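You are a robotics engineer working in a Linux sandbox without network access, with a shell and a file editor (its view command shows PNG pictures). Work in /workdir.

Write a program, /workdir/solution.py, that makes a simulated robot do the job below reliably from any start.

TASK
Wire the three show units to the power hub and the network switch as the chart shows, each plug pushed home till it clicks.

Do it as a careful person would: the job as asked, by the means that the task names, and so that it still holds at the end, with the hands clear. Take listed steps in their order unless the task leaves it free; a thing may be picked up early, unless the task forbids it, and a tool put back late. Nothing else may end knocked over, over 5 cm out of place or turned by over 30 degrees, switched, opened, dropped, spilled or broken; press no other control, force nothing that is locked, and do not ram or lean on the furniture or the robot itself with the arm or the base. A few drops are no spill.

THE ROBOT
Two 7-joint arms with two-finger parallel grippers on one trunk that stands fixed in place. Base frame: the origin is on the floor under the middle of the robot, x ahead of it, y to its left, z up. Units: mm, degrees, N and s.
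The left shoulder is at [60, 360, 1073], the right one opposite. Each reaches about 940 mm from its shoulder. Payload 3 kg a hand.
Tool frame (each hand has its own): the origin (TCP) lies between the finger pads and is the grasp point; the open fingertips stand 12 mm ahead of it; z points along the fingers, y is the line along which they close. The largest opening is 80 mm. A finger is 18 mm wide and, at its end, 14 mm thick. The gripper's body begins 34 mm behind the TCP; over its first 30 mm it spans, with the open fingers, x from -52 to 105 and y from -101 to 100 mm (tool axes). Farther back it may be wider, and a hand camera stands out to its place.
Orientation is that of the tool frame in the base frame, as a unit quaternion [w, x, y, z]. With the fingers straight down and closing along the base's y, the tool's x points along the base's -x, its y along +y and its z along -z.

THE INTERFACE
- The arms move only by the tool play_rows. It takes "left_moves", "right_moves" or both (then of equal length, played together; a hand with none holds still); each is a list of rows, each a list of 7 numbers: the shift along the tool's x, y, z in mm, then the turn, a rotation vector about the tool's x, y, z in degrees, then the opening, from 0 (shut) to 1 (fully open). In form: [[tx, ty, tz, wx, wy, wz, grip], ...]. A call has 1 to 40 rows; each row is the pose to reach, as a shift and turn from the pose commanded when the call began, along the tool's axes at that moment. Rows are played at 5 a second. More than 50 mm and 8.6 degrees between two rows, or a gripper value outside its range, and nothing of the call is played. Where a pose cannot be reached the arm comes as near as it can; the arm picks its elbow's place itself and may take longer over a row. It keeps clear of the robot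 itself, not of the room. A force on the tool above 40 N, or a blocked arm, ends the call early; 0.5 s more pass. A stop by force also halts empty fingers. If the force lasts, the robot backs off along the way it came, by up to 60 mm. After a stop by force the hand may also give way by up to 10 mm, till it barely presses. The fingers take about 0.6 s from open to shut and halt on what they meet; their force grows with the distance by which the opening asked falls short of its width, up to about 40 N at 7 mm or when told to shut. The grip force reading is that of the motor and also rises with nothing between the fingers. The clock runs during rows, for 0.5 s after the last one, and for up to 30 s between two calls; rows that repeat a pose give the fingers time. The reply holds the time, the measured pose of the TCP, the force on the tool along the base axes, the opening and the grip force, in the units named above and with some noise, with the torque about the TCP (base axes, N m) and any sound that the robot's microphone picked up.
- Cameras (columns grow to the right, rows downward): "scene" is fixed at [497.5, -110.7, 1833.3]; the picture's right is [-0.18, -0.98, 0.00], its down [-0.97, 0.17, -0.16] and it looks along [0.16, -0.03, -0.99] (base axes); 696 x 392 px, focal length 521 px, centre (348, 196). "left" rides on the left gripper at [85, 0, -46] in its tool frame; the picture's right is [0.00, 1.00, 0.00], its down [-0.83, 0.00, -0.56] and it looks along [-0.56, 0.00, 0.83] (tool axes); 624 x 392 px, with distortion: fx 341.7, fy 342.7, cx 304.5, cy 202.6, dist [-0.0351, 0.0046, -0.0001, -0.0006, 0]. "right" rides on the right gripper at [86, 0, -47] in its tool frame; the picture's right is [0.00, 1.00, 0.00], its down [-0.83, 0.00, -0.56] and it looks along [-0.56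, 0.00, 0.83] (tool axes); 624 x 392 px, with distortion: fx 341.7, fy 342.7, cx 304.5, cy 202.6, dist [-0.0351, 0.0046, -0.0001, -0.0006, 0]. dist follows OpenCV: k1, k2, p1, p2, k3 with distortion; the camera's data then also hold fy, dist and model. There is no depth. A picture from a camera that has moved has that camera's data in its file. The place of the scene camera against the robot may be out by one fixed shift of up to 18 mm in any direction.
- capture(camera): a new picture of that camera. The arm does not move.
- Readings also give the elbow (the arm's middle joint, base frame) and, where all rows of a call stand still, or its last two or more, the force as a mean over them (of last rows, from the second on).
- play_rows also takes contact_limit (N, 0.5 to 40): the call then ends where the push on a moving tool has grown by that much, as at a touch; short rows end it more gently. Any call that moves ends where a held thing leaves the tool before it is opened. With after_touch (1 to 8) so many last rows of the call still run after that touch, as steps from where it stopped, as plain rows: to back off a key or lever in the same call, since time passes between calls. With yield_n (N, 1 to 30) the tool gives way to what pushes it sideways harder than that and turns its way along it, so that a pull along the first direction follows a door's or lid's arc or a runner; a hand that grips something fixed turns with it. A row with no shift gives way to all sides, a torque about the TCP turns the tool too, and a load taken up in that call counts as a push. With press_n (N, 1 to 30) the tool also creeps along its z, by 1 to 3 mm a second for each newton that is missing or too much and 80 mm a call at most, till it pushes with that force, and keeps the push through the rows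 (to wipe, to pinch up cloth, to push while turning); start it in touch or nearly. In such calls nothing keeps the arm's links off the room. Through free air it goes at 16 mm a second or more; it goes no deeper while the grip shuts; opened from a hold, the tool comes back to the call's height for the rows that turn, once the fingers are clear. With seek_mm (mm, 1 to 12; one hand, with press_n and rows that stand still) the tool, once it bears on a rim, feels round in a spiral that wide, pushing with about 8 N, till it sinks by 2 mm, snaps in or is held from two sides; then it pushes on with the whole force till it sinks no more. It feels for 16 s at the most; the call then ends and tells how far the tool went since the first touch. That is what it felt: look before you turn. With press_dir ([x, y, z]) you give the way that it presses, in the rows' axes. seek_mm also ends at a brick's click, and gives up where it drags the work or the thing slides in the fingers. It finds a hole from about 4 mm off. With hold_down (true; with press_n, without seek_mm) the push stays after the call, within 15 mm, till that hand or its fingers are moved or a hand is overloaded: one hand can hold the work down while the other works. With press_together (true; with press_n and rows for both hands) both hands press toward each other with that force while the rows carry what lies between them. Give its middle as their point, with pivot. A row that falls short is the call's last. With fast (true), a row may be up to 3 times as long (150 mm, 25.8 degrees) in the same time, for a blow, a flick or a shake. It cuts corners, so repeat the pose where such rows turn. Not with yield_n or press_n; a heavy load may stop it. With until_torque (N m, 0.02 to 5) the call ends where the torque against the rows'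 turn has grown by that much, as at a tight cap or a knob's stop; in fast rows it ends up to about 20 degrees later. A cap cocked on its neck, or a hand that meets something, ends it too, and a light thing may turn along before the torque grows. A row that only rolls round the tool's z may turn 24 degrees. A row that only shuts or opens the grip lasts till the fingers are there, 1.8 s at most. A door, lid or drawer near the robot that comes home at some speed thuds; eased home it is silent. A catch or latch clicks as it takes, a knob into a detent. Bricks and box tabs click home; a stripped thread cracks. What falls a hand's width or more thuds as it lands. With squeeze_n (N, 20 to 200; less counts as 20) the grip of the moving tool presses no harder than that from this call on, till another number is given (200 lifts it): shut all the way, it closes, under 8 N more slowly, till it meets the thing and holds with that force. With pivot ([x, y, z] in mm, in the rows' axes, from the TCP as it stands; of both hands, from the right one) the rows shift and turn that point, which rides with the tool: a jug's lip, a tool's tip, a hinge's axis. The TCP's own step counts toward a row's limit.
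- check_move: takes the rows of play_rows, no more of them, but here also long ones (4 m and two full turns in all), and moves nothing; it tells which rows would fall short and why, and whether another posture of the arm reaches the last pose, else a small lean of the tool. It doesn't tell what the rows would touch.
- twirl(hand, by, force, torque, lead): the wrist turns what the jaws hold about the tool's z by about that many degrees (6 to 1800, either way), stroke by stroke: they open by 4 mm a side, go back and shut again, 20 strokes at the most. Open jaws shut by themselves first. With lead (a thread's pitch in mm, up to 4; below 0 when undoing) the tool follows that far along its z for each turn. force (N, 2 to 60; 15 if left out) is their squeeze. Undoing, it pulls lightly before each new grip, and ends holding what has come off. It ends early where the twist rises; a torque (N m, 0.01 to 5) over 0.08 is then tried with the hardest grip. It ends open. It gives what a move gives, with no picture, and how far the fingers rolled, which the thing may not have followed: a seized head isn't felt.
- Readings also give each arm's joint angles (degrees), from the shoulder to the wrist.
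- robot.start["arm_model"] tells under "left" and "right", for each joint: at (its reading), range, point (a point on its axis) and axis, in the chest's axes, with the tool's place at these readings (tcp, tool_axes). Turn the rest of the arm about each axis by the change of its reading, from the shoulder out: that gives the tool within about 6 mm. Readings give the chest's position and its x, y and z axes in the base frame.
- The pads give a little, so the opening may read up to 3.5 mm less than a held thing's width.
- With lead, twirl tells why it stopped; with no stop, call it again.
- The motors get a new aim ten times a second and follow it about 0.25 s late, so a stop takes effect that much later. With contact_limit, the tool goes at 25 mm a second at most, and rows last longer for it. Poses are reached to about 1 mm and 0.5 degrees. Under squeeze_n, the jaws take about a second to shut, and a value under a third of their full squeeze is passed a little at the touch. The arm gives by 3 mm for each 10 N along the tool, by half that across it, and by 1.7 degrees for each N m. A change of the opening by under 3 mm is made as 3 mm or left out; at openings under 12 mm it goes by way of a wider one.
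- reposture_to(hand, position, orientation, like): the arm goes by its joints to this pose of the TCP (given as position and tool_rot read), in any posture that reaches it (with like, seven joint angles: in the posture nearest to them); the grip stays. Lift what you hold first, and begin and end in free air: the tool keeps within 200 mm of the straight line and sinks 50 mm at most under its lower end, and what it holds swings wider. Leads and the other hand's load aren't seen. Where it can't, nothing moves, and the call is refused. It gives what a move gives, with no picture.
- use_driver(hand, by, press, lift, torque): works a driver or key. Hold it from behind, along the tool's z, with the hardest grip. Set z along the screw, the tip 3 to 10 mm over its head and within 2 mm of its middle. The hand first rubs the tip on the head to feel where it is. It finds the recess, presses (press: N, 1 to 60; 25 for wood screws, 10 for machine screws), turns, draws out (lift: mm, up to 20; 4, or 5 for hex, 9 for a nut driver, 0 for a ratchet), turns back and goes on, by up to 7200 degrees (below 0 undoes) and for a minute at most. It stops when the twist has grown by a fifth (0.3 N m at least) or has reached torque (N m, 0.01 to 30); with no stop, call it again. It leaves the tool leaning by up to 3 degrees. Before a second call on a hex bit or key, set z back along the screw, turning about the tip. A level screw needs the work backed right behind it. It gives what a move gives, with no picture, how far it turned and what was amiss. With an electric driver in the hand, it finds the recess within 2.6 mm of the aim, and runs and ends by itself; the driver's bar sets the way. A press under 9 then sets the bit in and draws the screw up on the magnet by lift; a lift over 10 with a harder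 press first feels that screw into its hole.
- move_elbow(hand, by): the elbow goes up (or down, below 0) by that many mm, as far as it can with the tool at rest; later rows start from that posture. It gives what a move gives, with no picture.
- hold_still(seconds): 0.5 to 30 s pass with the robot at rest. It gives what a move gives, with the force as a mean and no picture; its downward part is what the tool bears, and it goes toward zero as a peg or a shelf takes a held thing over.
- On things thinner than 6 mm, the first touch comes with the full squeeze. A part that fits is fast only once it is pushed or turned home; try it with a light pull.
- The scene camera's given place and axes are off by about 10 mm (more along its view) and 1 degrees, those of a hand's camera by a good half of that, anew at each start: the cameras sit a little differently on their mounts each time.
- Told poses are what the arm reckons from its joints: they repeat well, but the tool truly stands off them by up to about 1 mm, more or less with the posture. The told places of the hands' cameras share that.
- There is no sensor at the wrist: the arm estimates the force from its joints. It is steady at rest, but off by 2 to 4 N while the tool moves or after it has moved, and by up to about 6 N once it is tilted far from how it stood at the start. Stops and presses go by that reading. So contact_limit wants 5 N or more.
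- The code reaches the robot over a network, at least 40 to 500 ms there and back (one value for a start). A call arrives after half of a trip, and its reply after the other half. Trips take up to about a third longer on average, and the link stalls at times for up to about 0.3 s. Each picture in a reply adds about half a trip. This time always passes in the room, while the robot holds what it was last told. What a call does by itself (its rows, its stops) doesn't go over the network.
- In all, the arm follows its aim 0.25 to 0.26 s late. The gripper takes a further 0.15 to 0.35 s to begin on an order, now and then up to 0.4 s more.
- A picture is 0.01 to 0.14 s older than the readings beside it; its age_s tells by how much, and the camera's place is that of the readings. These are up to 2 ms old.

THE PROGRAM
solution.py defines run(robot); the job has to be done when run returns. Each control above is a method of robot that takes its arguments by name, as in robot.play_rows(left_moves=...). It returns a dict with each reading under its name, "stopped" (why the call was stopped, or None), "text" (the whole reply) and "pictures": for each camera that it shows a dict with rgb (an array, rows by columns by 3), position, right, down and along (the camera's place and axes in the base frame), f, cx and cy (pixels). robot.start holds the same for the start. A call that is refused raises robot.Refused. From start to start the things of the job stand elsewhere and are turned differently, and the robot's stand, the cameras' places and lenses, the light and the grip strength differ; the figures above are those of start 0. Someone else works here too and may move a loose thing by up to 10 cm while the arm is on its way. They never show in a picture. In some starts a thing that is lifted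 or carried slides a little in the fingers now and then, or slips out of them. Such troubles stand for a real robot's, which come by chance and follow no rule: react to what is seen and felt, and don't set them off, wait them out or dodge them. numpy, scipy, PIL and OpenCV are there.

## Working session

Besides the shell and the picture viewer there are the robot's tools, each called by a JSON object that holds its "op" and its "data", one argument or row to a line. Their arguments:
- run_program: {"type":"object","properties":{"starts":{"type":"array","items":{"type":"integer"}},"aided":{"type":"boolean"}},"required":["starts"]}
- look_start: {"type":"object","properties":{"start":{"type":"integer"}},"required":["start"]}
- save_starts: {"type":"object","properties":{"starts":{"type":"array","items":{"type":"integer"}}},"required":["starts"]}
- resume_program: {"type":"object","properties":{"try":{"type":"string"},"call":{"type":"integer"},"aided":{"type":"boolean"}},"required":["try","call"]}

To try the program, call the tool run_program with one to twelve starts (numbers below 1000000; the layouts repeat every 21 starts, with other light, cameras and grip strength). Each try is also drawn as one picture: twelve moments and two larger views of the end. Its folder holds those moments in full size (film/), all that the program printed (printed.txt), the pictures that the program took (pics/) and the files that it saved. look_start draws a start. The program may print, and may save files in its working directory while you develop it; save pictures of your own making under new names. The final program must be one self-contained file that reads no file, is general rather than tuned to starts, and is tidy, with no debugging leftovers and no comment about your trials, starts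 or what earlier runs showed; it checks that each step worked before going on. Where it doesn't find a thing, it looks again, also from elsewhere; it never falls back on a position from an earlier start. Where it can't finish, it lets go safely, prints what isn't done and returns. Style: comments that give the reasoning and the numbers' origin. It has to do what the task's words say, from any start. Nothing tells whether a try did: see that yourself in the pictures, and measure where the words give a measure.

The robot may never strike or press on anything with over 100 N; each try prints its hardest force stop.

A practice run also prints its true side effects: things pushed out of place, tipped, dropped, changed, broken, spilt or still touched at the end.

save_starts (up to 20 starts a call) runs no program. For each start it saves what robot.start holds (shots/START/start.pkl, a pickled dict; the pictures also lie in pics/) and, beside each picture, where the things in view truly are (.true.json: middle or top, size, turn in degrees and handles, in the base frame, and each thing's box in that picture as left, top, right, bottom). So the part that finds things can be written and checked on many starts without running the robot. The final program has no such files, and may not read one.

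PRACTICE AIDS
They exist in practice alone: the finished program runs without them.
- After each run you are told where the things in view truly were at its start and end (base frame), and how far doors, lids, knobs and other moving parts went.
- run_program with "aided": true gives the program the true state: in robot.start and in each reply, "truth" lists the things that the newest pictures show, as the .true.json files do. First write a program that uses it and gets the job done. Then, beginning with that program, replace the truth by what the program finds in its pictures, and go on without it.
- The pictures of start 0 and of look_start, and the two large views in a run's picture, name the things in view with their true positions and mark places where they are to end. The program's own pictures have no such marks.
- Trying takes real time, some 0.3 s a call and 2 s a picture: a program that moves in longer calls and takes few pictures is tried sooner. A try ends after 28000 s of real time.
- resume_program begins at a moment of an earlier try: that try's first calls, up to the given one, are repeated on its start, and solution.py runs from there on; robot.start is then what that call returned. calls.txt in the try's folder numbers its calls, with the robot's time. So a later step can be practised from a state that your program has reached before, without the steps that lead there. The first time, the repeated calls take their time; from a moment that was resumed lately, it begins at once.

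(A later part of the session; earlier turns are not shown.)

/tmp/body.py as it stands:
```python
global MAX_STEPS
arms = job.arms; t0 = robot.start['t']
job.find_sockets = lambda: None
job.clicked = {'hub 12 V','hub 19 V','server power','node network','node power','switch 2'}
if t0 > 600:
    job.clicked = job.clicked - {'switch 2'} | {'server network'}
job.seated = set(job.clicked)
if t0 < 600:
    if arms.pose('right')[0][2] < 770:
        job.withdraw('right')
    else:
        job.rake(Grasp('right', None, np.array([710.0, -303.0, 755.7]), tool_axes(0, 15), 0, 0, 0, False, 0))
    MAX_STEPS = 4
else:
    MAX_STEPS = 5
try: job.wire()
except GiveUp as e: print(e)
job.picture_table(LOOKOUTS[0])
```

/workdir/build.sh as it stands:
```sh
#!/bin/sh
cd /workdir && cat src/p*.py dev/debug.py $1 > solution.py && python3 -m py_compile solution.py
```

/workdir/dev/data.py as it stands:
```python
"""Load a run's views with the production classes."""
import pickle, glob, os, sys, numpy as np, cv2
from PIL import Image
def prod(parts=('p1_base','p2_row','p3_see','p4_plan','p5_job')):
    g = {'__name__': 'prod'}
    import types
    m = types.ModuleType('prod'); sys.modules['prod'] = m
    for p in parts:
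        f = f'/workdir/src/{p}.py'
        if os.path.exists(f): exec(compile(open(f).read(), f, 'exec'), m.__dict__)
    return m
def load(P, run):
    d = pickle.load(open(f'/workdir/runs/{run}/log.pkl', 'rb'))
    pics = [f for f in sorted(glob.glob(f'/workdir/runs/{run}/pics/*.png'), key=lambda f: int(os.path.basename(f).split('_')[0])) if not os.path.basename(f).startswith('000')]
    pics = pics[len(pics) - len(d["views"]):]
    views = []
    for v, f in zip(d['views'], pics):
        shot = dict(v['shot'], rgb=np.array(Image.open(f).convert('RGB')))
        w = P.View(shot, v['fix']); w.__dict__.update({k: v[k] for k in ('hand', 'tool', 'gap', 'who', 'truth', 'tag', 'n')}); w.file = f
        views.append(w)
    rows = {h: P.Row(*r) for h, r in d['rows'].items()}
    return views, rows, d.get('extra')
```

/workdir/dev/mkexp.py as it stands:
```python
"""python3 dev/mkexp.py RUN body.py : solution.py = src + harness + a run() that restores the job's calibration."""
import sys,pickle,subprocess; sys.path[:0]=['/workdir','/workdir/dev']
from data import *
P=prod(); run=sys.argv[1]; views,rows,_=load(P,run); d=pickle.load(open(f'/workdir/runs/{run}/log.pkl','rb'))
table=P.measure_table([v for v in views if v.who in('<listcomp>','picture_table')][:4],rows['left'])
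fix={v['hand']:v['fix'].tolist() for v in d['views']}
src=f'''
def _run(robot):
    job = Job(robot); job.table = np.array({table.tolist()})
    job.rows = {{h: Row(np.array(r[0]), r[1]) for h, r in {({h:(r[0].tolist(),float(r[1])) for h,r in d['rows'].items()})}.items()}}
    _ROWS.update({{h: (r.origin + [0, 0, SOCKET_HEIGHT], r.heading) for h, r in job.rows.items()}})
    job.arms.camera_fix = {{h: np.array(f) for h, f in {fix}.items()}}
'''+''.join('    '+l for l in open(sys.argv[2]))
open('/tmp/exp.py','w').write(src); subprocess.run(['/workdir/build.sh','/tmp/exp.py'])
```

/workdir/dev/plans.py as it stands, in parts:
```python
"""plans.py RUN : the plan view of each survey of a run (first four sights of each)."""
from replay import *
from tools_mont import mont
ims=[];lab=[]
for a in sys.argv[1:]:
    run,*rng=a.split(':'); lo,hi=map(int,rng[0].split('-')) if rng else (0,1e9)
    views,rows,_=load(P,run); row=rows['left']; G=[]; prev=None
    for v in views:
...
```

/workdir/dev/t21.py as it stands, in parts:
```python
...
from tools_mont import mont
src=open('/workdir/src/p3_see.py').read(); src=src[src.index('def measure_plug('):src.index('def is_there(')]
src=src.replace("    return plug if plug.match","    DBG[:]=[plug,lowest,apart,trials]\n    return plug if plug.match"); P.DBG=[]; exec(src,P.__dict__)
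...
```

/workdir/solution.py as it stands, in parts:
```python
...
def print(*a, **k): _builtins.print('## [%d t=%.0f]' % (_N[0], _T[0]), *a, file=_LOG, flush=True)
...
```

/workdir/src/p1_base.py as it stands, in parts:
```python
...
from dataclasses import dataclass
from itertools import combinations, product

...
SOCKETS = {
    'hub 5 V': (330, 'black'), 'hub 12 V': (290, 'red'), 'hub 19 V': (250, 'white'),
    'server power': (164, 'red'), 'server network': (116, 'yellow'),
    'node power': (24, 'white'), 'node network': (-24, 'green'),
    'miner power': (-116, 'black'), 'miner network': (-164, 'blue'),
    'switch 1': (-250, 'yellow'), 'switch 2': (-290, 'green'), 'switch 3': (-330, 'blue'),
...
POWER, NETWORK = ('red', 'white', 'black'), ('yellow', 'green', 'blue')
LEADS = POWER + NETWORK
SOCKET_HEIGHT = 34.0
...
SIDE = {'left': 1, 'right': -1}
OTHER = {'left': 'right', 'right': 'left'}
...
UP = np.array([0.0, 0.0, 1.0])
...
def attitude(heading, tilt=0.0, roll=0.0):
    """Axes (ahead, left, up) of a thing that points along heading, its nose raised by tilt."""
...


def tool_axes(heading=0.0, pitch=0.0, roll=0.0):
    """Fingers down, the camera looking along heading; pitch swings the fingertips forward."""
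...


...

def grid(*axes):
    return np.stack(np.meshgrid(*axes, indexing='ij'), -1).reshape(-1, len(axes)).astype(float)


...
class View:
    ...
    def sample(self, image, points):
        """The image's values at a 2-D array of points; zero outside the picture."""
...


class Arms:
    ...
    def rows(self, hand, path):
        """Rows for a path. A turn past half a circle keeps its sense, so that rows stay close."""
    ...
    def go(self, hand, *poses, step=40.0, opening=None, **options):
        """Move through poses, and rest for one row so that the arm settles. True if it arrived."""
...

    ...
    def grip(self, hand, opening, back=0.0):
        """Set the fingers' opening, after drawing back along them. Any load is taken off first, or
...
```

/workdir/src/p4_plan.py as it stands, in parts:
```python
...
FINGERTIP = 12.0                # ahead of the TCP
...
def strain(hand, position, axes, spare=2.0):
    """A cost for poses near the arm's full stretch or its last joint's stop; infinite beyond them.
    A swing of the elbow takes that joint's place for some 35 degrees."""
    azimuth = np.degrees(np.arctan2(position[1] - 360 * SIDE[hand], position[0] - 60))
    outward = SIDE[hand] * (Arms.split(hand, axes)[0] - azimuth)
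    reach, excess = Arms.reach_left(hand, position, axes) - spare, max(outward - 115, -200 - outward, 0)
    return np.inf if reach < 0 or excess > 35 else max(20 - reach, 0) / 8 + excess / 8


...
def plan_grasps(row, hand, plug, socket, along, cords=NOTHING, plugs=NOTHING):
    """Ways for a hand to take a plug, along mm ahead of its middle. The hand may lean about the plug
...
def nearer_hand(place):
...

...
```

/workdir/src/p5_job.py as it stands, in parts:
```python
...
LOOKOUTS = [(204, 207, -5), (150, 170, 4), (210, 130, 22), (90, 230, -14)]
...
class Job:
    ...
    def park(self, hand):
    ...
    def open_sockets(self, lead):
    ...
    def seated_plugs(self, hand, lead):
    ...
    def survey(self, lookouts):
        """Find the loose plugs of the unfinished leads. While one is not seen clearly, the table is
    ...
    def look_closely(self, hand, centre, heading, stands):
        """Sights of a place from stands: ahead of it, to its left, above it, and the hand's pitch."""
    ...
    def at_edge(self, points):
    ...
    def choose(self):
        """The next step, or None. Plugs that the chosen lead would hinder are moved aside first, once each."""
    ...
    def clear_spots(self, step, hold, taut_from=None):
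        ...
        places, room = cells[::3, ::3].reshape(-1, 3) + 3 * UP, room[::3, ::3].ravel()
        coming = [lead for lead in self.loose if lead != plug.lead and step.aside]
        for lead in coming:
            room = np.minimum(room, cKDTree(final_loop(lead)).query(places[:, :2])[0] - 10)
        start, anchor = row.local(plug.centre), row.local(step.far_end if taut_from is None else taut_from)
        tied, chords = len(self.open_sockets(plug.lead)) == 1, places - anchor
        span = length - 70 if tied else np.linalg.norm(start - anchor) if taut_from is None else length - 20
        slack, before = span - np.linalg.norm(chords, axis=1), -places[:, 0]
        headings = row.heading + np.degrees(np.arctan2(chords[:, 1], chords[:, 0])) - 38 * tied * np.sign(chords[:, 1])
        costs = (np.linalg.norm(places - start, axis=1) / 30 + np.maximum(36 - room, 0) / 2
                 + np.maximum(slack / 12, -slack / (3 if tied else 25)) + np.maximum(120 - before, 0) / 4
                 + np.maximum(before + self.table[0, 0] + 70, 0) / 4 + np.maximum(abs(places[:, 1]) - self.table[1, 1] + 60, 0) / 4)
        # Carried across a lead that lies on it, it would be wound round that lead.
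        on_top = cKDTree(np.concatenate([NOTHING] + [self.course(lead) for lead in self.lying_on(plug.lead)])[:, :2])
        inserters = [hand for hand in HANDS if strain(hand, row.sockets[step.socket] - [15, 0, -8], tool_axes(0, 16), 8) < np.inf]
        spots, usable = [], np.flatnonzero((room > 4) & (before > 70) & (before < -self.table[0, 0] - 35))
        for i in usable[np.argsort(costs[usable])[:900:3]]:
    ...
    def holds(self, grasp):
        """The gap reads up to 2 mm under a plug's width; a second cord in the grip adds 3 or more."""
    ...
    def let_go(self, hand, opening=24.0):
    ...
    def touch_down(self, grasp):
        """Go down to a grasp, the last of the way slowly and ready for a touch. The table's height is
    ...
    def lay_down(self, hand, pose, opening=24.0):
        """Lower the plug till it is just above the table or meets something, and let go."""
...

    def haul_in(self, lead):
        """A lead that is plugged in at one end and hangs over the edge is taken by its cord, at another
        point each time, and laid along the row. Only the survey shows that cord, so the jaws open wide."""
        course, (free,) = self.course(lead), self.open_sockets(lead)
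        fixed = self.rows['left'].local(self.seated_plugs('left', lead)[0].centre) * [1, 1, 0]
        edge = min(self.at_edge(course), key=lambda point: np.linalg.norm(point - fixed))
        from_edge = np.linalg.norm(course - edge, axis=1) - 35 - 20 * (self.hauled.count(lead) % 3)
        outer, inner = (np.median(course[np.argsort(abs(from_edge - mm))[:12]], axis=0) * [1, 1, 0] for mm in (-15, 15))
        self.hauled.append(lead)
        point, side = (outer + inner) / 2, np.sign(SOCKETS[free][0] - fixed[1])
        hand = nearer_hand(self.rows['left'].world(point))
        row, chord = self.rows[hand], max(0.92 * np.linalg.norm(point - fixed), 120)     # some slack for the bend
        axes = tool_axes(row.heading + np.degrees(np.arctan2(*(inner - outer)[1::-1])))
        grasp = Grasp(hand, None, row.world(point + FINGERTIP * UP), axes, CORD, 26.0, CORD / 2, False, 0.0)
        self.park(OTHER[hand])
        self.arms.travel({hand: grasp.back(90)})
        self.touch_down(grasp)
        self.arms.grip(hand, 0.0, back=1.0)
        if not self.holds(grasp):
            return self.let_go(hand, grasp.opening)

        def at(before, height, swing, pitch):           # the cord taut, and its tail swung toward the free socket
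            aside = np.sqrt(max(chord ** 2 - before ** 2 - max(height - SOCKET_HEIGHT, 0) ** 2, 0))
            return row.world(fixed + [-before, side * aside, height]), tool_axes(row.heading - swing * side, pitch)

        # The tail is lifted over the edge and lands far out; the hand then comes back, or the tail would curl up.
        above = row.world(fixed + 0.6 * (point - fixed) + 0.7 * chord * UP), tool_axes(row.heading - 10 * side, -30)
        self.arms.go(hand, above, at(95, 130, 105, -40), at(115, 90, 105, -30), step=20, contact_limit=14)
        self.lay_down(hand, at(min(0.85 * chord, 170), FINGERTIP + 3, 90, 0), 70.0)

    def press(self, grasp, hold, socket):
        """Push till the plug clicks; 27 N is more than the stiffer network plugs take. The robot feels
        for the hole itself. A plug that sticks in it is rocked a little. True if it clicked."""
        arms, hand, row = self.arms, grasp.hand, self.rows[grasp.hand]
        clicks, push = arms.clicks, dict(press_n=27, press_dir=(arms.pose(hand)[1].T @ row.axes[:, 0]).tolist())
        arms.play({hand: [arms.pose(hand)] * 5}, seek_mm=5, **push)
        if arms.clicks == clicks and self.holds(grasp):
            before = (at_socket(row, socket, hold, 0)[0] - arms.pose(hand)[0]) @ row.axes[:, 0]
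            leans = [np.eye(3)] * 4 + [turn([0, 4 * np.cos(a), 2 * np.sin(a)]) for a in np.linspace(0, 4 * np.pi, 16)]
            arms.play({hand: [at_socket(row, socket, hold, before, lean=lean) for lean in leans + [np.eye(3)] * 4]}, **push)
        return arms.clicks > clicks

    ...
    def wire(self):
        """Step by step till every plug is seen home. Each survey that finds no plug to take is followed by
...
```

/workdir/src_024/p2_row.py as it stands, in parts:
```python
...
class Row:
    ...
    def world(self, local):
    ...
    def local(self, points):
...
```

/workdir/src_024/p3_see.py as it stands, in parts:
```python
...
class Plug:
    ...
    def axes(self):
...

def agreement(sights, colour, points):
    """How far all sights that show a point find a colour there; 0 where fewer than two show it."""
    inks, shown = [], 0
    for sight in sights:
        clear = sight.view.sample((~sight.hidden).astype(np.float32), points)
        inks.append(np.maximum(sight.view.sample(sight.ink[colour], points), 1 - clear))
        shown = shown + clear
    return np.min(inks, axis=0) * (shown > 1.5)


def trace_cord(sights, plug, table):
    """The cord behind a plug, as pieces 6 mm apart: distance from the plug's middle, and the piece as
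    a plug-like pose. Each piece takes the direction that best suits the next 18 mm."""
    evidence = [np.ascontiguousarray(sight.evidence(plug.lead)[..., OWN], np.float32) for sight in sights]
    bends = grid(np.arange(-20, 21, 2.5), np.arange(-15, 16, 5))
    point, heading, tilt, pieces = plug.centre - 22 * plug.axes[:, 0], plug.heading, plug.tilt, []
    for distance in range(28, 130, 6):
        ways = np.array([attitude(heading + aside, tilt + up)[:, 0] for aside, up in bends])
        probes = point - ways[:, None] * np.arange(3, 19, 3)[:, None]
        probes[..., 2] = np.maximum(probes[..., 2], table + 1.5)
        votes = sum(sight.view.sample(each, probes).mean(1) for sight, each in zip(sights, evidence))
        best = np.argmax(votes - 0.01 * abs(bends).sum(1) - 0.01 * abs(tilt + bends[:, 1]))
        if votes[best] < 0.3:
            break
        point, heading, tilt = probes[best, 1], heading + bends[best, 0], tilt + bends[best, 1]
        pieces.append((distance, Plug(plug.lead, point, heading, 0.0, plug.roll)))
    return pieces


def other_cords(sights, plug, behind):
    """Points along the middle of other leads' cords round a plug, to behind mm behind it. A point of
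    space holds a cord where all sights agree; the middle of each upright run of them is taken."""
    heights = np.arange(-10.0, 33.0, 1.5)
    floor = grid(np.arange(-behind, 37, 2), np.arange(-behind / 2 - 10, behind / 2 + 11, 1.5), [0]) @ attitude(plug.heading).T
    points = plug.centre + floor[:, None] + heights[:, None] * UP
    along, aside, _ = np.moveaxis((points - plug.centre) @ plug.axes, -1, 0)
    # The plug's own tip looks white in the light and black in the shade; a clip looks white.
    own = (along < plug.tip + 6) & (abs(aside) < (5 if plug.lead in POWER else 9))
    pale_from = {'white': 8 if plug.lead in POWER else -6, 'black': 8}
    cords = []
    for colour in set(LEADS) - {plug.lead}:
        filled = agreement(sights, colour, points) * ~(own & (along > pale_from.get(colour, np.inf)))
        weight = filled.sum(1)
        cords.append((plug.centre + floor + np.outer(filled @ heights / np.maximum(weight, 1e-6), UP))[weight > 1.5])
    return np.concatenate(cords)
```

View /workdir/v/a.png

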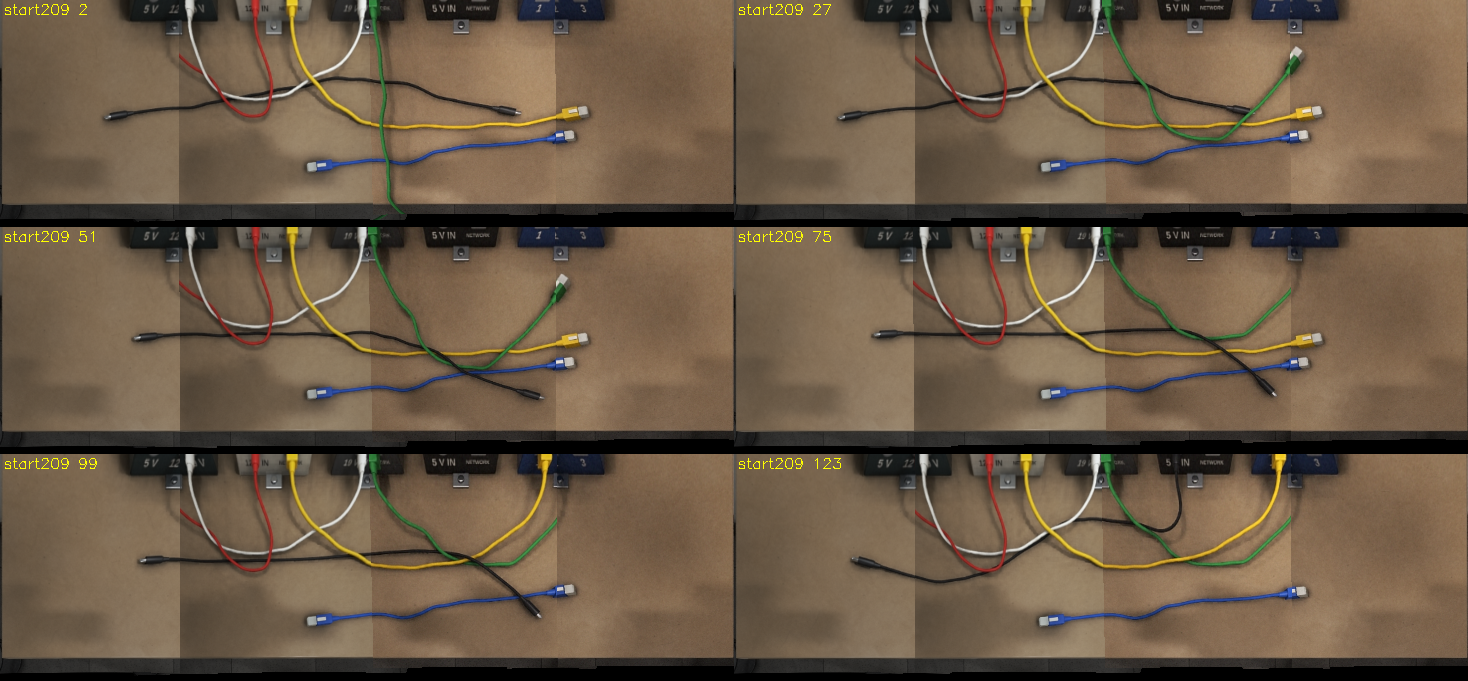

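```bash
cd /workdir; sed -i 's/at(95, 130, 105, -40), at(115, 90, 105, -30)/at(100, 130, 97, -40), at(120, 90, 97, -30)/' src/p5_job.py; ls runs | grep -E "^02[0-3]"; tail -12 runs/023*/solution.py | cut -c1-200; cat > /tmp/body191.py <<'E'
global MAX_STEPS
job.find_sockets = lambda: None
print(robot.start['left_joint angles'])
robot.start['left_joint angles'] = [4.9, -3.7, 2.1, 127.2, 0.1, 56.4, 6.8]; robot.start['right_joint angles'] = [11.1, -2.4, 4.6, 115.0, 0.2, 67.4, 15.6]
job.clicked = {'switch 3','miner network','node network','switch 2','hub 12 V'}
job.seated = set(job.clicked)
MAX_STEPS = 3
try: job.wire()
except GiveUp as e: print(e)
E
python3 dev/mkexp.py 024_start191 /tmp/body191.py
```

```text
020_start165
021_start175
022_start165
023_start175
def _run(robot):
    job = Job(robot); job.table = np.array([[-271.0, -547.0, 0.0], [150.0, 547.0, 0.0]])
    job.rows = {h: Row(np.array(r[0]), r[1]) for h, r in {'left': ([800.1910447943812, 49.81666486890037, 773.4155124144213], -0.015110318988498659), 'right': ([800.6760675632922, 49.1913352711862, 77
    _ROWS.update({h: (r.origin + [0, 0, SOCKET_HEIGHT], r.heading) for h, r in job.rows.items()})
    job.arms.camera_fix = {h: np.array(f) for h, f in {'left': [-4.180201816994925, -6.4213292173114525, 19.177370342603794, 0.33599197724194374, -0.5638159395298639, 0.1478582101154549], 'right': [1.
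    global MAX_STEPS
    MAX_STEPS = 2
    job.find_sockets = lambda: None
    job.clicked = {'switch 2'}; job.seated = {'switch 2'}; job.set_aside = {'miner network'}
    try: job.wire()
    except GiveUp as e: print(e)
    job.survey(LOOKOUTS[:1]); job.choose()
```

{"op": "resume_program", "data": {
  "try": "024_start191",
  "call": 207
}}

```text
start 191: the program ran to its end; ended at 555 s after 73 calls; force stops 1, the hardest at 40 N; side effects: none; picture: runs/031_start191/film.png
truly, at the start (base frame, mm): red power lead middle [745.0, 241.0, 743.0]; red power plug middle [731.0, 418.0, 745.0], turned 5.0 degrees; red power plug middle [759.0, 64.0, 745.0], turned -175.0 degrees; blue network lead middle [719.0, -237.0, 745.0]; blue network plug middle [694.0, -414.0, 746.0], turned -180.0 degrees; blue network plug middle [784.0, -72.0, 747.0], turned -28.0 degrees; white power lead middle [683.0, 218.0, 743.0]; white power plug middle [672.0, 33.0, 745.0], turned 178.0 degrees; white power plug middle [687.0, 404.0, 745.0], turned 0.0 degrees; yellow network lead middle [630.0, -37.0, 744.0]; yellow network plug middle [665.0, 218.0, 746.0], turned -6.0 degrees; yellow network plug middle [587.0, -291.0, 747.0], turned 172.0 degrees; black power lead middle [594.0, -64.0, 742.0]; black power plug middle [553.0, 229.0, 745.0], turned 8.0 degrees; black power plug middle [638.0, -355.0, 745.0], turned -177.0 degrees; green network lead middle [743.0, -172.0, 743.0]
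truly, at the end (base frame, mm): red power lead middle [705.0, 201.0, 760.0]; red power plug middle [788.0, 290.0, 774.0], turned -90.0 degrees; blue network lead middle [702.0, -242.0, 758.0]; blue network plug middle [789.0, -329.0, 775.0], turned -92.0 degrees; blue network plug middle [789.0, -164.0, 775.0], turned -90.0 degrees; white power lead middle [710.0, 144.0, 757.0]; white power plug middle [788.0, 250.0, 774.0], turned -90.0 degrees; yellow network lead middle [600.0, -33.0, 744.0]; yellow network plug middle [599.0, 224.0, 746.0], turned -1.0 degrees; yellow network plug middle [591.0, -289.0, 746.0], turned 174.0 degrees; black power lead middle [594.0, -64.0, 742.0]; black power plug middle [553.0, 229.0, 745.0], turned 8.0 degrees; black power plug middle [638.0, -355.0, 745.0], turned -177.0 degrees; green network lead middle [703.0, -157.0, 758.0]; green network plug middle [790.0, -290.0, 775.0], turned -90.0 degrees; wiring chart middle [1028.0, -119.0, 873.0], turned -83.0 degrees
```

```bash
cd /workdir; python3 dev/steps.py 031_start191 | cut -c1-190; grep -v pic runs/031_start191/log.txt | head -12 | cut -c1-330; grep -E "^[0-9]+ picture" runs/031_start191/log.txt | head -8 | cut -c1-330
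```

```text
== 031_start191
   7 L red[771 111 745] h-6 m0.80 -> server power | z744.3 t0.5 r0 m0.83 | p16 r0 w10.2 q2.7 D c0.8 FORCE:touch_down gap8.7 SNAP
  31 L white[672 32 745] h-91 m0.84 -> node power | z745.5 t0.8 r0 m0.63 | p11 r-0 w10.2 q4.6 D c0.2 gap9.0 SNAP
  55 L white[676 320 745] h83 m0.84 -> hub 19 V | z744.7 t-0.4 r0 m0.73 | p10 r-0 w10.2 q4.2 D c0.0 gap9.0 touch:push_home SNAP
[73 t=554] too many steps failed
[73 t=554] END real 519 cpu 9
## [0 t=0] [143.9, -62.5, -123.2, 86.0, -60.8, 57.4, 36.5]
## [7 t=432] step left red[771.2 111.6 745.1] h-6 t0.0 r0 m0.80 -> server power c0.8
8 park right  t 437.4 [595.4, -425.4, 946.2] F [-0.8, -0.7, -0.6] gap 79.8  Jr32,13,-40,10,-14
9 look_closely left  t 439.8 [769.9, 166.2, 845.1] F [-0.3, -0.8, -0.4] gap 80.1  Jl19,44,-4,2,9
11 look_closely left  t 441.6 [761.5, 57.7, 844.7] F [0.0, -0.3, 1.7] gap 80.1  Jl28,49,-5,-0,19
13 look_closely left  t 443.2 [785.4, 105.6, 830.0] F [1.6, -0.4, 0.7] gap 80.1  Jl18,64,-0,5,10
## [14 t=443] measured red[770.9 110.2 744.3] h-7 t0.5 r0 m0.83
15 check left ['every row is in reach']
## [15 t=443] grasp left [761.4 111.5 753.2] h-7 p16 r0 w10.2 q2.7 DIRECT c0.8
16 touch_down left  t 445.6 [750.2, 113.1, 791.4] F [-0.8, -1.6, 2.9] gap 17.1  Jl25,49,-5,-0,14
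17 touch_down left  t 447.0 [755.5, 112.6, 774.2] F [0.5, -1.4, 0.5] gap 17.1  Jl24,52,-5,0,14
18 touch_down left {'contact_limit': 8} t 449.7 [761.2, 110.2, 754.4] F [-1.0, -0.3, 2.6] gap 17.1 ['stops so far: 1, the hardest at 40 N', 'stopped in row 11 (left hand): the force on the tool passed its limit at 40 N (the readings are from after the stop); the commanded pose is now the me'] Jl24,55,-5,0,14
1 picture_table left+right  t 425.7 [595.6, 138.4, 946.3] F [1.1, -0.4, -0.3] gap 80.1  Jl137,-46,-105,-46,52 Jr32,13,-40,10,-14
2 picture_table left {'hand': 'left', 'position': [596.5062242640189, 138.25023831492683, 946.1102285794306], 'like': [4.9, -3.7, 2.1, 127.2, 0.1, 56.4, 6.8], 'orientation': [-0.04361938671011009, 0.00017316383532552115, 0.9990482065747172, 7.560496327966563e-06]} t 429.7 [596.8, 138.3, 946.3] F [0.9, -0.4, -0.6] gap 80.1  Jl23,
5 picture_table left+right  t 432.4 [597.0, 423.3, 946.2] F [-0.6, -2.2, 1.2] gap 80.1  Jl5,11,-12,2,-8 Jr49,18,-28,13,13
26 picture_table left+right  t 470.2 [596.5, 138.8, 945.7] F [1.3, -2.2, -1.2] gap 80.1 ['stops so far: 1, the hardest at 40 N'] Jl25,16,-4,3,20 Jr32,13,-40,10,-14
29 picture_table left+right  t 472.8 [595.3, 422.8, 945.5] F [-0.7, -1.3, 1.4] gap 80.1 ['stops so far: 1, the hardest at 40 N'] Jl7,11,-14,3,-8 Jr48,18,-28,12,14
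50 picture_table left+right  t 513.6 [596.9, 137.6, 946.4] F [-0.2, -1.6, 1.8] gap 80.1 ['stops so far: 1, the hardest at 40 N'] Jl35,17,-13,7,17 Jr32,13,-39,10,-14
53 picture_table left+right  t 516.2 [595.9, 423.7, 946.2] F [-0.3, -3.9, 1.0] gap 80.1 ['stops so far: 1, the hardest at 40 N'] Jl16,11,-24,5,-10 Jr48,18,-28,12,14
```

```bash
cd /workdir; cat > /tmp/body175.py <<'E'
global MAX_STEPS
MAX_STEPS = 3
job.find_sockets = lambda: None
job.clicked = {'switch 2'}; job.seated = {'switch 2'}; job.set_aside = {'miner network'}
try: job.wire()
except GiveUp as e: print(e)
job.survey(LOOKOUTS[:1]); job.choose()
E
python3 dev/mkexp.py 019_start175 /tmp/body175.py
```

```text
(no output)
```

{"op": "resume_program", "data": {
  "try": "019_start175",
  "call": 279
}}

```text
start 175: the program ran to its end; ended at 617 s after 66 calls; force stops 1, the hardest at 40 N; side effects: none; picture: runs/032_start175/film.png
truly, at the start (base frame, mm): red power lead middle [758.0, 311.0, 743.0]; red power plug middle [760.0, 489.0, 745.0], turned 0.0 degrees; red power plug middle [757.0, 133.0, 745.0], turned 180.0 degrees; blue network lead middle [681.0, -180.0, 743.0]; blue network plug middle [682.0, -359.0, 746.0], turned -180.0 degrees; blue network plug middle [681.0, 0.0, 746.0], turned 0.0 degrees; white power lead middle [676.0, 281.0, 743.0]; white power plug middle [690.0, 96.0, 745.0], turned -176.0 degrees; white power plug middle [662.0, 466.0, 745.0], turned 4.0 degrees; yellow network lead middle [658.0, -3.0, 743.0]; yellow network plug middle [653.0, 254.0, 746.0], turned 5.0 degrees; yellow network plug middle [647.0, -260.0, 746.0], turned 177.0 degrees; black power lead middle [625.0, 153.0, 742.0]; black power plug middle [623.0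, 449.0, 745.0], turned 1.0 degrees; black power plug middle [628.0, -143.0, 745.0], turned -179.0 degrees; green network lead middle [790.0, -253.0, 745.0]
truly, at the end (base frame, mm): red power lead middle [758.0, 311.0, 743.0]; red power plug middle [760.0, 489.0, 745.0], turned 0.0 degrees; red power plug middle [757.0, 133.0, 745.0], turned 180.0 degrees; blue network lead middle [646.0, -167.0, 746.0]; blue network plug middle [681.0, -342.0, 746.0], turned -172.0 degrees; blue network plug middle [597.0, 6.0, 747.0], turned 18.0 degrees; white power lead middle [676.0, 281.0, 743.0]; white power plug middle [690.0, 96.0, 745.0], turned -176.0 degrees; white power plug middle [662.0, 466.0, 745.0], turned 4.0 degrees; yellow network lead middle [659.0, -5.0, 743.0]; yellow network plug middle [653.0, 253.0, 746.0], turned 5.0 degrees; yellow network plug middle [647.0, -262.0, 746.0], turned 177.0 degrees; black power lead middle [625.0, 146.0, 742.0]; black power plug middle [623.0, 442.0, 745.0], turned 1.0 degrees; black power plug middle [627.0, -149.0, 745.0], turned -179.0 degrees; green network lead middle [596.0, -204.0, 741.0]
```

```bash
cd /workdir; python3 dev/steps.py 032_start175 | cut -c1-190; cd dev; python3 plans.py 032_start175
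```

```text
== 032_start175
[60 t=610] too many steps failed
  66 L yellow[653 251 745] h93 m0.52 -> server network ASIDE
[66 t=616] END real 504 cpu 26
```

View /workdir/v/a.png

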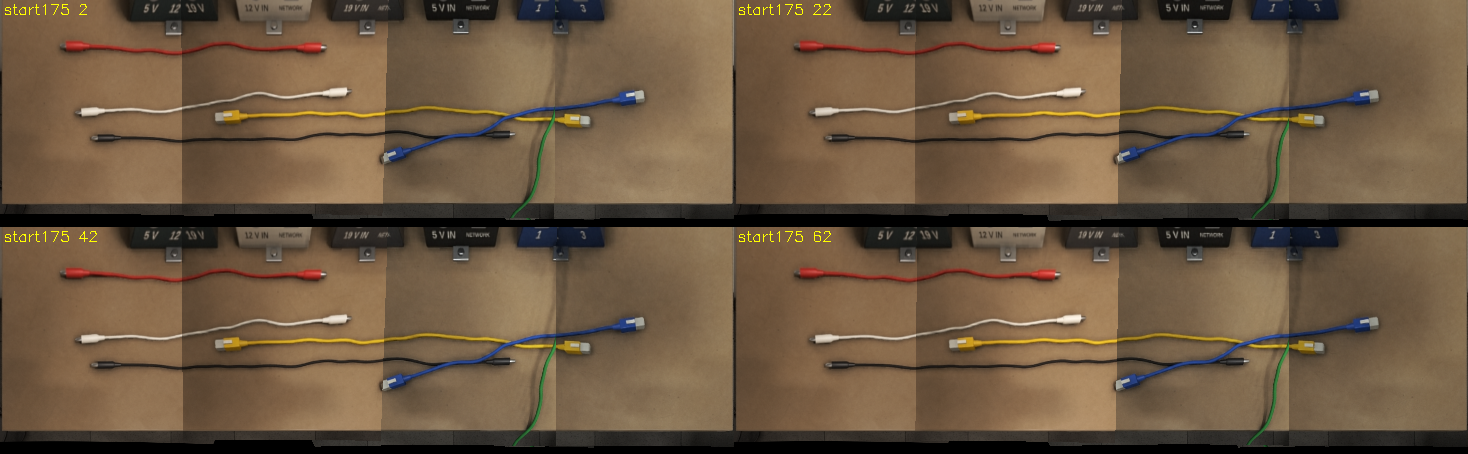

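```bash
cd /workdir; grep -v pic runs/032_start175/log.txt | cut -c1-190 | head -32; echo; grep -v pic runs/023_start175/log.txt | cut -c1-190 | head -22; diff <(sed -n '/def haul_in/,/def press(/p' runs/023_start175/solution.py) <(sed -n '/def haul_in/,/def press(/p' src/p5_job.py) | head -30
```

```text
13 park left  t 528.5 [595.7, 474.1, 947.2] F [-1.0, 0.2, -0.7] gap 80.0  Jl22,14,-34,9,-18
14 haul_in right  t 530.6 [567.8, -193.9, 841.7] F [0.5, 1.9, 1.7] gap 79.4  Jr57,25,-37,27,-12
15 touch_down right  t 532.0 [569.1, -194.2, 792.2] F [-1.0, 0.1, 0.1] gap 26.4  Jr51,32,-30,34,-17
16 touch_down right  t 533.6 [569.3, -193.4, 773.7] F [-1.9, 1.5, 1.4] gap 26.4  Jr49,34,-28,36,-18
17 touch_down right {'contact_limit': 8} t 536.5 [569.1, -193.7, 752.5] F [-3.4, -0.9, 5.1] gap 26.4  Jr47,37,-25,38,-19
18 haul_in right  t 538.0 [569.6, -195.1, 752.8] F [-0.9, -1.5, 2.5] gap 17.9 ['stops so far: 1, the hardest at 40 N', 'stopped in row 2 (right hand): the force on the tool passed its limit 
19 let_go right  t 540.2 [569.4, -194.1, 752.5] F [-1.4, -0.6, 1.5] gap 25.6 ['stops so far: 1, the hardest at 40 N'] Jr49,38,-27,39,-20
20 withdraw right  t 542.4 [568.9, -193.9, 849.6] F [-0.4, 1.2, -1.1] gap 25.6 ['stops so far: 1, the hardest at 40 N'] Jr57,24,-37,26,-11
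33 park left  t 562.2 [596.2, 475.1, 947.3] F [-0.9, -1.1, 0.9] gap 80.0 ['stops so far: 1, the hardest at 40 N'] Jl18,13,-30,7,-17
34 haul_in right  t 564.0 [587.6, -202.2, 841.8] F [-1.4, 0.7, 0.4] gap 80.0 ['stops so far: 1, the hardest at 40 N'] Jr60,30,-42,35,10
35 touch_down right  t 565.4 [587.4, -202.7, 792.1] F [-0.9, 0.7, 1.6] gap 25.8 ['stops so far: 1, the hardest at 40 N'] Jr55,36,-36,40,6
36 touch_down right  t 567.0 [588.1, -202.5, 774.1] F [0.1, 1.4, 0.9] gap 25.8 ['stops so far: 1, the hardest at 40 N'] Jr53,38,-34,42,5
37 touch_down right {'contact_limit': 8} t 570.1 [587.4, -201.6, 752.7] F [-2.3, 0.4, 0.9] gap 25.8 ['stops so far: 1, the hardest at 40 N', 'touch'] Jr51,41,-31,44,4
38 haul_in right  t 571.9 [587.4, -201.7, 753.8] F [-1.4, 1.3, 0.1] gap 0.0 ['stops so far: 1, the hardest at 40 N'] Jr51,41,-31,44,4
39 let_go right  t 573.7 [587.4, -201.7, 753.8] F [-1.6, 1.1, 0.2] gap 26.0 ['stops so far: 1, the hardest at 40 N'] Jr51,41,-31,44,4
40 withdraw right  t 575.9 [587.4, -201.7, 849.9] F [0.8, 0.4, 1.0] gap 26.0 ['stops so far: 1, the hardest at 40 N'] Jr59,28,-41,32,12
53 park left  t 596.3 [596.1, 475.2, 946.7] F [-0.2, -0.9, -0.8] gap 80.0 ['stops so far: 1, the hardest at 40 N'] Jl14,13,-26,6,-16
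54 haul_in right  t 598.1 [607.9, -209.1, 841.1] F [-0.4, 0.2, 0.0] gap 80.0 ['stops so far: 1, the hardest at 40 N'] Jr52,30,-36,30,-16
55 touch_down right  t 599.5 [608.4, -208.4, 792.6] F [-0.7, 0.6, 1.4] gap 26.2 ['stops so far: 1, the hardest at 40 N'] Jr49,36,-32,36,-20
56 touch_down right  t 601.1 [608.0, -208.6, 773.8] F [-0.5, -0.2, 1.3] gap 26.2 ['stops so far: 1, the hardest at 40 N'] Jr48,39,-30,37,-21
57 touch_down right {'contact_limit': 8} t 604.3 [607.8, -209.0, 752.6] F [-1.6, 0.0, 0.9] gap 26.2 ['stops so far: 1, the hardest at 40 N', 'touch'] Jr46,41,-28,39,-23
58 haul_in right  t 606.1 [607.8, -209.0, 753.8] F [-0.4, 0.0, -0.1] gap 0.0 ['stops so far: 1, the hardest at 40 N'] Jr46,41,-28,39,-23
59 let_go right  t 607.9 [607.8, -209.0, 753.8] F [-0.5, -0.2, -0.3] gap 26.0 ['stops so far: 1, the hardest at 40 N'] Jr46,41,-28,39,-23
60 withdraw right  t 610.1 [607.8, -208.9, 849.5] F [-0.4, -0.9, 1.0] gap 26.0 ['stops so far: 1, the hardest at 40 N'] Jr52,29,-36,28,-16
## [60 t=610] too many steps failed
## [66 t=616] step left yellow[653.6 251.5 745.4] h93 t0.0 r0 m0.52 -> server network ASIDE c0.0
## [66 t=616] END real 504 cpu 26

## [12 t=230] step left green[685.4 -65.2 745.4] h11 t0.0 r0 m0.31 -> node network c0.0
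13 park right  t 239.3 [596.0, -375.7, 947.1] F [-0.1, 0.9, 0.3] gap 79.4 
14 look_closely left  t 243.2 [669.3, -11.9, 847.2] F [0.7, -1.7, 0.1] gap 80.0 
16 look_closely left  t 246.1 [691.1, -119.6, 844.5] F [0.5, -0.8, 1.1] gap 80.0 
18 look_closely left  t 248.5 [738.8, -55.2, 830.6] F [-1.4, -0.5, -0.4] gap 80.0 
## [19 t=248] measured green[682.2 -65.5 747.5] h10 t-2.9 r-90 m0.79
20 check left ['every row is in reach']
## [20 t=248] grasp left [679.0 -66.1 756.0] h10 p1 r-0 w11.5 q3.7 move c10.2
21 touch_down left  t 251.5 [678.4, -66.0, 796.4] F [-0.5, -0.4, 0.4] gap 18.2 
22 touch_down left  t 253.1 [678.7, -66.6, 777.9] F [0.6, -0.5, 0.6] gap 18.2 
23 touch_down left {'contact_limit': 8} t 255.8 [679.3, -66.3, 757.3] F [-1.4, -0.4, 4.9] gap 18.4 
25 let_go left  t 259.4 [679.5, -65.2, 757.3] F [-0.7, -0.4, 4.0] gap 18.6 
26 withdraw left  t 261.6 [678.7, -65.0, 848.5] F [0.3, -0.6, 0.7] gap 18.6 
## [32 t=268] step left green[684.3 -58.0 745.4] h22 t0.0 r0 m0.58 -> node network c0.0
33 park right  t 275.2 [597.0, -374.7, 946.0] F [-1.2, -0.2, 1.1] gap 79.4 
34 look_closely left  t 279.1 [656.9, -10.3, 845.6] F [0.3, -0.3, 0.4] gap 80.0 
36 look_closely left  t 281.9 [700.0, -109.2, 844.5] F [0.1, -0.6, -0.4] gap 80.0 
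38 look_closely left  t 284.2 [735.5, -37.7, 830.9] F [-0.9, 0.3, -0.1] gap 80.0 
## [39 t=284] measured green[683.2 -57.2 746.9] h22 t-7.1 r5 m0.80
40 look_closely left  t 287.5 [593.1, -35.9, 846.8] F [-0.4, -0.2, 0.8] gap 80.0 
42 look_closely left  t 290.4 [633.8, -135.7, 846.2] F [-0.9, -1.5, 0.5] gap 80.0 
44 check left ['every row is in reach']
21,24c21,29
<         place = fixed + [-115, side * np.sqrt(chord ** 2 - 115 ** 2), 0]
<         raised = fixed + 0.4 * (point + place - 2 * fixed) + 0.5 * chord * UP            # within the chord's reach
<         self.arms.go(hand, (row.world(raised), tool_axes(row.heading - 50 * side)), step=20, contact_limit=14)
<         self.lay_down(hand, (row.world(place + FINGERTIP * UP), tool_axes(row.heading - 100 * side)))
---
> 
>         def at(before, height, swing, pitch):           # the cord taut, and its tail swung toward the free socket
>             aside = np.sqrt(max(chord ** 2 - before ** 2 - max(height - SOCKET_HEIGHT, 0) ** 2, 0))
>             return row.world(fixed + [-before, side * aside, height]), tool_axes(row.heading - swing * side, pitch)
> 
>         # The tail is lifted over the edge and lands far out; the hand then comes back, or the tail would curl up.
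>         above = row.world(fixed + 0.6 * (point - fixed) + 0.7 * chord * UP), tool_axes(row.heading - 10 * side, -30)
>         self.arms.go(hand, above, at(100, 130, 97, -40), at(120, 90, 97, -30), step=20, contact_limit=14)
>         self.lay_down(hand, at(min(0.85 * chord, 170), FINGERTIP + 3, 90, 0), 70.0)
```

```bash
cd /workdir; python3 - <<'E'
def sub(f,a,b):
    s=open(f).read(); assert s.count(a)==1,(f,a,s.count(a)); open(f,'w').write(s.replace(a,b))
s=open('src/p3_see.py').read()
a=s.index('def agreement('); b=s.index('def trace_cord(')
s=s[:a]+'''def cord_points(sights, colour, floor, counts=lambda points: True):
    """Points along the middle of a cord, over some points of a floor. A point of space holds the cord if
    two sights or more show it and all find its colour; the middle of each upright run of them is taken."""
    heights, inks, shown = np.arange(-10.0, 33.0, 1.5), [], 0
    points = floor[:, None] + heights[:, None] * UP
    for sight in sights:
        clear = sight.view.sample((~sight.hidden).astype(np.float32), points)
        inks.append(np.maximum(sight.view.sample(sight.ink[colour], points), 1 - clear))
        shown = shown + clear
    filled = np.min(inks, axis=0) * (shown > 1.5) * counts(points)
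    weight = filled.sum(1)
    return (floor + np.outer(filled @ heights / np.maximum(weight, 1e-6), UP))[weight > 1.5]


def measure_cord(sights, guess):
    """The piece of a cord that lies beside a guessed one, both as plug-like poses; None if it is not seen."""
    floor = grid(np.arange(-14, 15, 2), np.arange(-30, 31, 1.5), [7]) @ guess.axes.T
    cord = cord_points(sights, guess.lead, guess.centre + floor)
    if len(cord) < 12:
        return None
    way = np.linalg.svd(cord - cord.mean(0))[2][0]
    return Plug(guess.lead, cord.mean(0), bearing(way * (way @ guess.axes[:, 0])))


'''+s[b:]
a=s.index('def other_cords(')
s=s[:a]+'''def other_cords(sights, plug, behind):
    """Points along the middle of other leads' cords round a plug, to behind mm behind it."""
    floor = grid(np.arange(-behind, 37, 2), np.arange(-behind / 2 - 10, behind / 2 + 11, 1.5), [0])
    floor = plug.centre + floor @ attitude(plug.heading).T
    # The plug's own tip looks white in the light and black in the shade; a clip looks white.
    pale_from = {'white': 8 if plug.lead in POWER else -6, 'black': 8}

    def foreign(colour, points):
        along, aside, _ = np.moveaxis((points - plug.centre) @ plug.axes, -1, 0)
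        own = (along < plug.tip + 6) & (abs(aside) < (5 if plug.lead in POWER else 9))
        return ~(own & (along > pale_from.get(colour, np.inf)))

    return np.concatenate([cord_points(sights, colour, floor, partial(foreign, colour))
                           for colour in LEADS if colour != plug.lead])
'''
open('src/p3_see.py','w').write(s)
sub('src/p1_base.py','from itertools import','from functools import partial\nfrom itertools import')
sub('src/p1_base.py','def grid(*axes):','''def bearing(vector):
    return np.degrees(np.arctan2(vector[..., 1], vector[..., 0]))


def grid(*axes):''')
sub('src/p4_plan.py',"np.degrees(np.arctan2(position[1] - 360 * SIDE[hand], position[0] - 60))","bearing(position - [60, 360 * SIDE[hand], 0])")
sub('src/p5_job.py',"np.degrees(np.arctan2(chords[:, 1], chords[:, 0]))","bearing(chords)")
s=open('src/p5_job.py').read()
a=s.index('    def haul_in('); b=s.index('    def press(self')
s=s[:a]+'''    def hanging_cord(self, lead):
        """A grasp on a cord that runs over the table's edge, a little inside it and at another point each
        time; None if there is none. The hand faces away from the edge."""
        course, fixed = self.course(lead), self.seated_plugs('left', lead)[0].centre
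        edge = min(self.at_edge(course), key=lambda point: np.linalg.norm(self.rows['left'].world(point) - fixed))
        from_edge = np.linalg.norm(course - edge, axis=1) - 35 - 20 * (self.hauled.count(lead) % 3)
        point = np.median(course[np.argsort(abs(from_edge))[:12]], axis=0)
        hand = nearer_hand(self.rows['left'].world(point))
        row = self.rows[hand]
        guess = Plug(lead, row.world(point), row.heading + bearing(point - edge))
        self.park(OTHER[hand])
        sights = self.look_closely(hand, guess.centre, guess.heading, [(0, 55, 100, 12), (0, -55, 100, 12)])
        piece = measure_cord(sights, guess)
        if piece is None:
            return None
        piece.centre = piece.centre + 30 * piece.axes[:, 0]
        grasps = plan_grasps(row, hand, piece, None, -30, other_cords(sights, piece, 60))
        return min(grasps, key=lambda grasp: grasp.cost, default=None)

    def haul_in(self, lead):
        """Take a lead that is plugged in at one end and hangs over the edge, and lay it along the row. Its tail
        is lifted over the edge and lands far out; the hand then comes back, or the tail would curl up."""
        grasp = self.hanging_cord(lead)
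        self.hauled.append(lead)
        if grasp is None:
            return
        hand, row = grasp.hand, self.rows[grasp.hand]
        if not (self.touch_down(grasp) < 5 and self.arms.grip(hand, 0.0, back=0.4) and self.holds(grasp)):
            return self.let_go(hand, grasp.opening)
        fixed, point = row.local(np.array([self.seated_plugs(hand, lead)[0].centre, grasp.position])) * [1, 1, 0]
        side = np.sign(SOCKETS[self.open_sockets(lead)[0]][0] - fixed[1])
        chord = max(0.92 * np.linalg.norm(point - fixed), 120)              # with some slack for the bend

        def taut(before, height, swing, pitch):
            aside = np.sqrt(max(chord ** 2 - before ** 2 - max(height - SOCKET_HEIGHT, 0) ** 2, 0))
            return row.world(fixed + [-before, side * aside, height]), tool_axes(row.heading - swing * side, pitch)

        above = row.world(fixed + 0.6 * (point - fixed) + 0.7 * chord * UP), tool_axes(row.heading - 10 * side, -20)
        self.arms.go(hand, above, taut(100, 130, 97, -30), taut(120, 90, 97, -20), step=20, contact_limit=14)
        self.lay_down(hand, taut(min(0.85 * chord, 170), FINGERTIP + 3, 90, 10), 70.0)

'''+s[b:]
open('src/p5_job.py','w').write(s)
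E
grep -n "arctan2" src/*.py | cut -c1-140; grep -n "agreement" src/*.py dev/*.py | cut -c1-80; python3 dev/mkexp.py 019_start175 /tmp/body175.py
```

```text
src/p1_base.py:76:    return np.degrees(np.arctan2(vector[..., 1], vector[..., 0]))
src/p1_base.py:152:        heading = wrap(np.degrees(2 * np.arctan2(z, w)) + 35 * SIDE[hand]) - 35 * SIDE[hand]
src/p4_plan.py:59:    upright = FINGERS_DOWN @ rot('y', np.degrees(np.arctan2(ahead[2], -ahead[0])))
dev/t17.py:4:src=open('/workdir/src/p3_see.py').read(); src=src[src.index('def c
```

{"op": "resume_program", "data": {
  "try": "019_start175",
  "call": 279
}}

```text
start 175: the program ran to its end; ended at 683 s after 86 calls; force stops 0; side effects: none; picture: runs/033_start175/film.png
truly, at the start (base frame, mm): red power lead middle [758.0, 311.0, 743.0]; red power plug middle [760.0, 489.0, 745.0], turned 0.0 degrees; red power plug middle [757.0, 133.0, 745.0], turned 180.0 degrees; blue network lead middle [681.0, -180.0, 743.0]; blue network plug middle [682.0, -359.0, 746.0], turned -180.0 degrees; blue network plug middle [681.0, 0.0, 746.0], turned 0.0 degrees; white power lead middle [676.0, 281.0, 743.0]; white power plug middle [690.0, 96.0, 745.0], turned -176.0 degrees; white power plug middle [662.0, 466.0, 745.0], turned 4.0 degrees; yellow network lead middle [658.0, -3.0, 743.0]; yellow network plug middle [653.0, 254.0, 746.0], turned 5.0 degrees; yellow network plug middle [647.0, -260.0, 746.0], turned 177.0 degrees; black power lead middle [625.0, 153.0, 742.0]; black power plug middle [623.0, 449.0, 745.0], turned 1.0 degrees; black power plug middle [628.0, -143.0, 745.0], turned -179.0 degrees; green network lead middle [790.0, -253.0, 745.0]
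truly, at the end (base frame, mm): red power lead middle [758.0, 311.0, 743.0]; red power plug middle [760.0, 489.0, 745.0], turned 0.0 degrees; red power plug middle [757.0, 133.0, 745.0], turned 180.0 degrees; blue network lead middle [672.0, -152.0, 745.0]; blue network plug middle [684.0, -328.0, 746.0], turned 176.0 degrees; blue network plug middle [604.0, 10.0, 746.0], turned 36.0 degrees; white power lead middle [676.0, 281.0, 743.0]; white power plug middle [690.0, 96.0, 745.0], turned -176.0 degrees; white power plug middle [662.0, 466.0, 745.0], turned 4.0 degrees; yellow network lead middle [670.0, -8.0, 743.0]; yellow network plug middle [653.0, 248.0, 746.0], turned 4.0 degrees; yellow network plug middle [651.0, -260.0, 746.0], turned 159.0 degrees; black power lead middle [642.0, 141.0, 743.0]; black power plug middle [636.0, 435.0, 745.0], turned 175.0 degrees; black power plug middle [676.0, -153.0, 746.0], turned 6.0 degrees; green network lead middle [594.0, -261.0, 741.0]
```

```bash
cd /workdir; python3 dev/steps.py 033_start175 | cut -c1-190; grep -v pic runs/033_start175/log.txt | cut -c1-150 | head -14; cd dev; python3 plans.py 033_start175
```

```text
== 033_start175
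  66 R black[668 -148 745] h-92 m0.26 -> miner power ASIDE | z745.8 t0.9 r0 m0.40 | p1 r8 w10.2 q2.5 move c12.4 gap0.0
[80 t=675] too many steps failed
  86 L yellow[653 247 745] h92 m0.54 -> server network ASIDE
[86 t=682] END real 233 cpu 29
13 park left  t 528.5 [595.1, 474.7, 946.6] F [-1.0, 0.4, 0.0] gap 80.0  Jl21,14,-34,8,-18
14 look_closely right  t 530.7 [571.6, -143.5, 843.4] F [0.1, 0.7, 1.2] gap 79.4  Jr66,28,-38,32,6
16 look_closely right  t 532.8 [565.5, -254.5, 843.0] F [-0.1, 0.3, 1.1] gap 79.4  Jr54,21,-36,34,-8
18 touch_down right  t 534.9 [559.8, -198.7, 803.0] F [-1.0, -0.3, 1.5] gap 12.7  Jr56,29,-31,39,-4
19 touch_down right  t 536.5 [563.3, -199.3, 784.9] F [-1.5, 0.2, 1.3] gap 12.7  Jr52,32,-27,42,-6
20 touch_down right {'contact_limit': 8} t 539.3 [566.8, -200.1, 763.8] F [0.4, 1.2, 0.9] gap 12.7  Jr49,35,-24,43,-8
21 haul_in right  t 541.1 [566.7, -200.0, 764.3] F [-0.8, 0.6, 1.5] gap 3.4  Jr49,35,-24,43,-8
22 haul_in right {'contact_limit': 14} t 555.4 [669.3, -79.2, 830.6] F [0.1, -0.4, 1.2] gap 3.4  Jr53,44,-35,62,77
23 lay_down right {'contact_limit': 14} t 559.1 [620.0, -119.5, 810.0] F [0.1, 1.3, -0.2] gap 3.4  Jr71,50,-49,38,93
24 lay_down right  t 560.7 [620.4, -119.0, 777.1] F [-0.5, 0.8, 1.4] gap 3.4  Jr69,53,-46,40,93
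25 lay_down right {'contact_limit': 7} t 563.2 [620.1, -119.6, 760.0] F [-1.5, 2.2, 4.5] gap 3.4  Jr68,55,-44,41,93
26 let_go right  t 565.4 [619.9, -119.2, 759.6] F [-0.9, 2.0, 4.0] gap 70.1  Jr68,55,-44,41,93
27 withdraw right  t 567.6 [619.9, -114.6, 848.3] F [0.1, 1.1, -2.3] gap 70.1  Jr74,46,-52,35,95
40 park left  t 591.1 [596.1, 474.1, 946.3] F [-0.8, 0.2, -0.9] gap 80.0  Jl19,13,-32,8,-18
```

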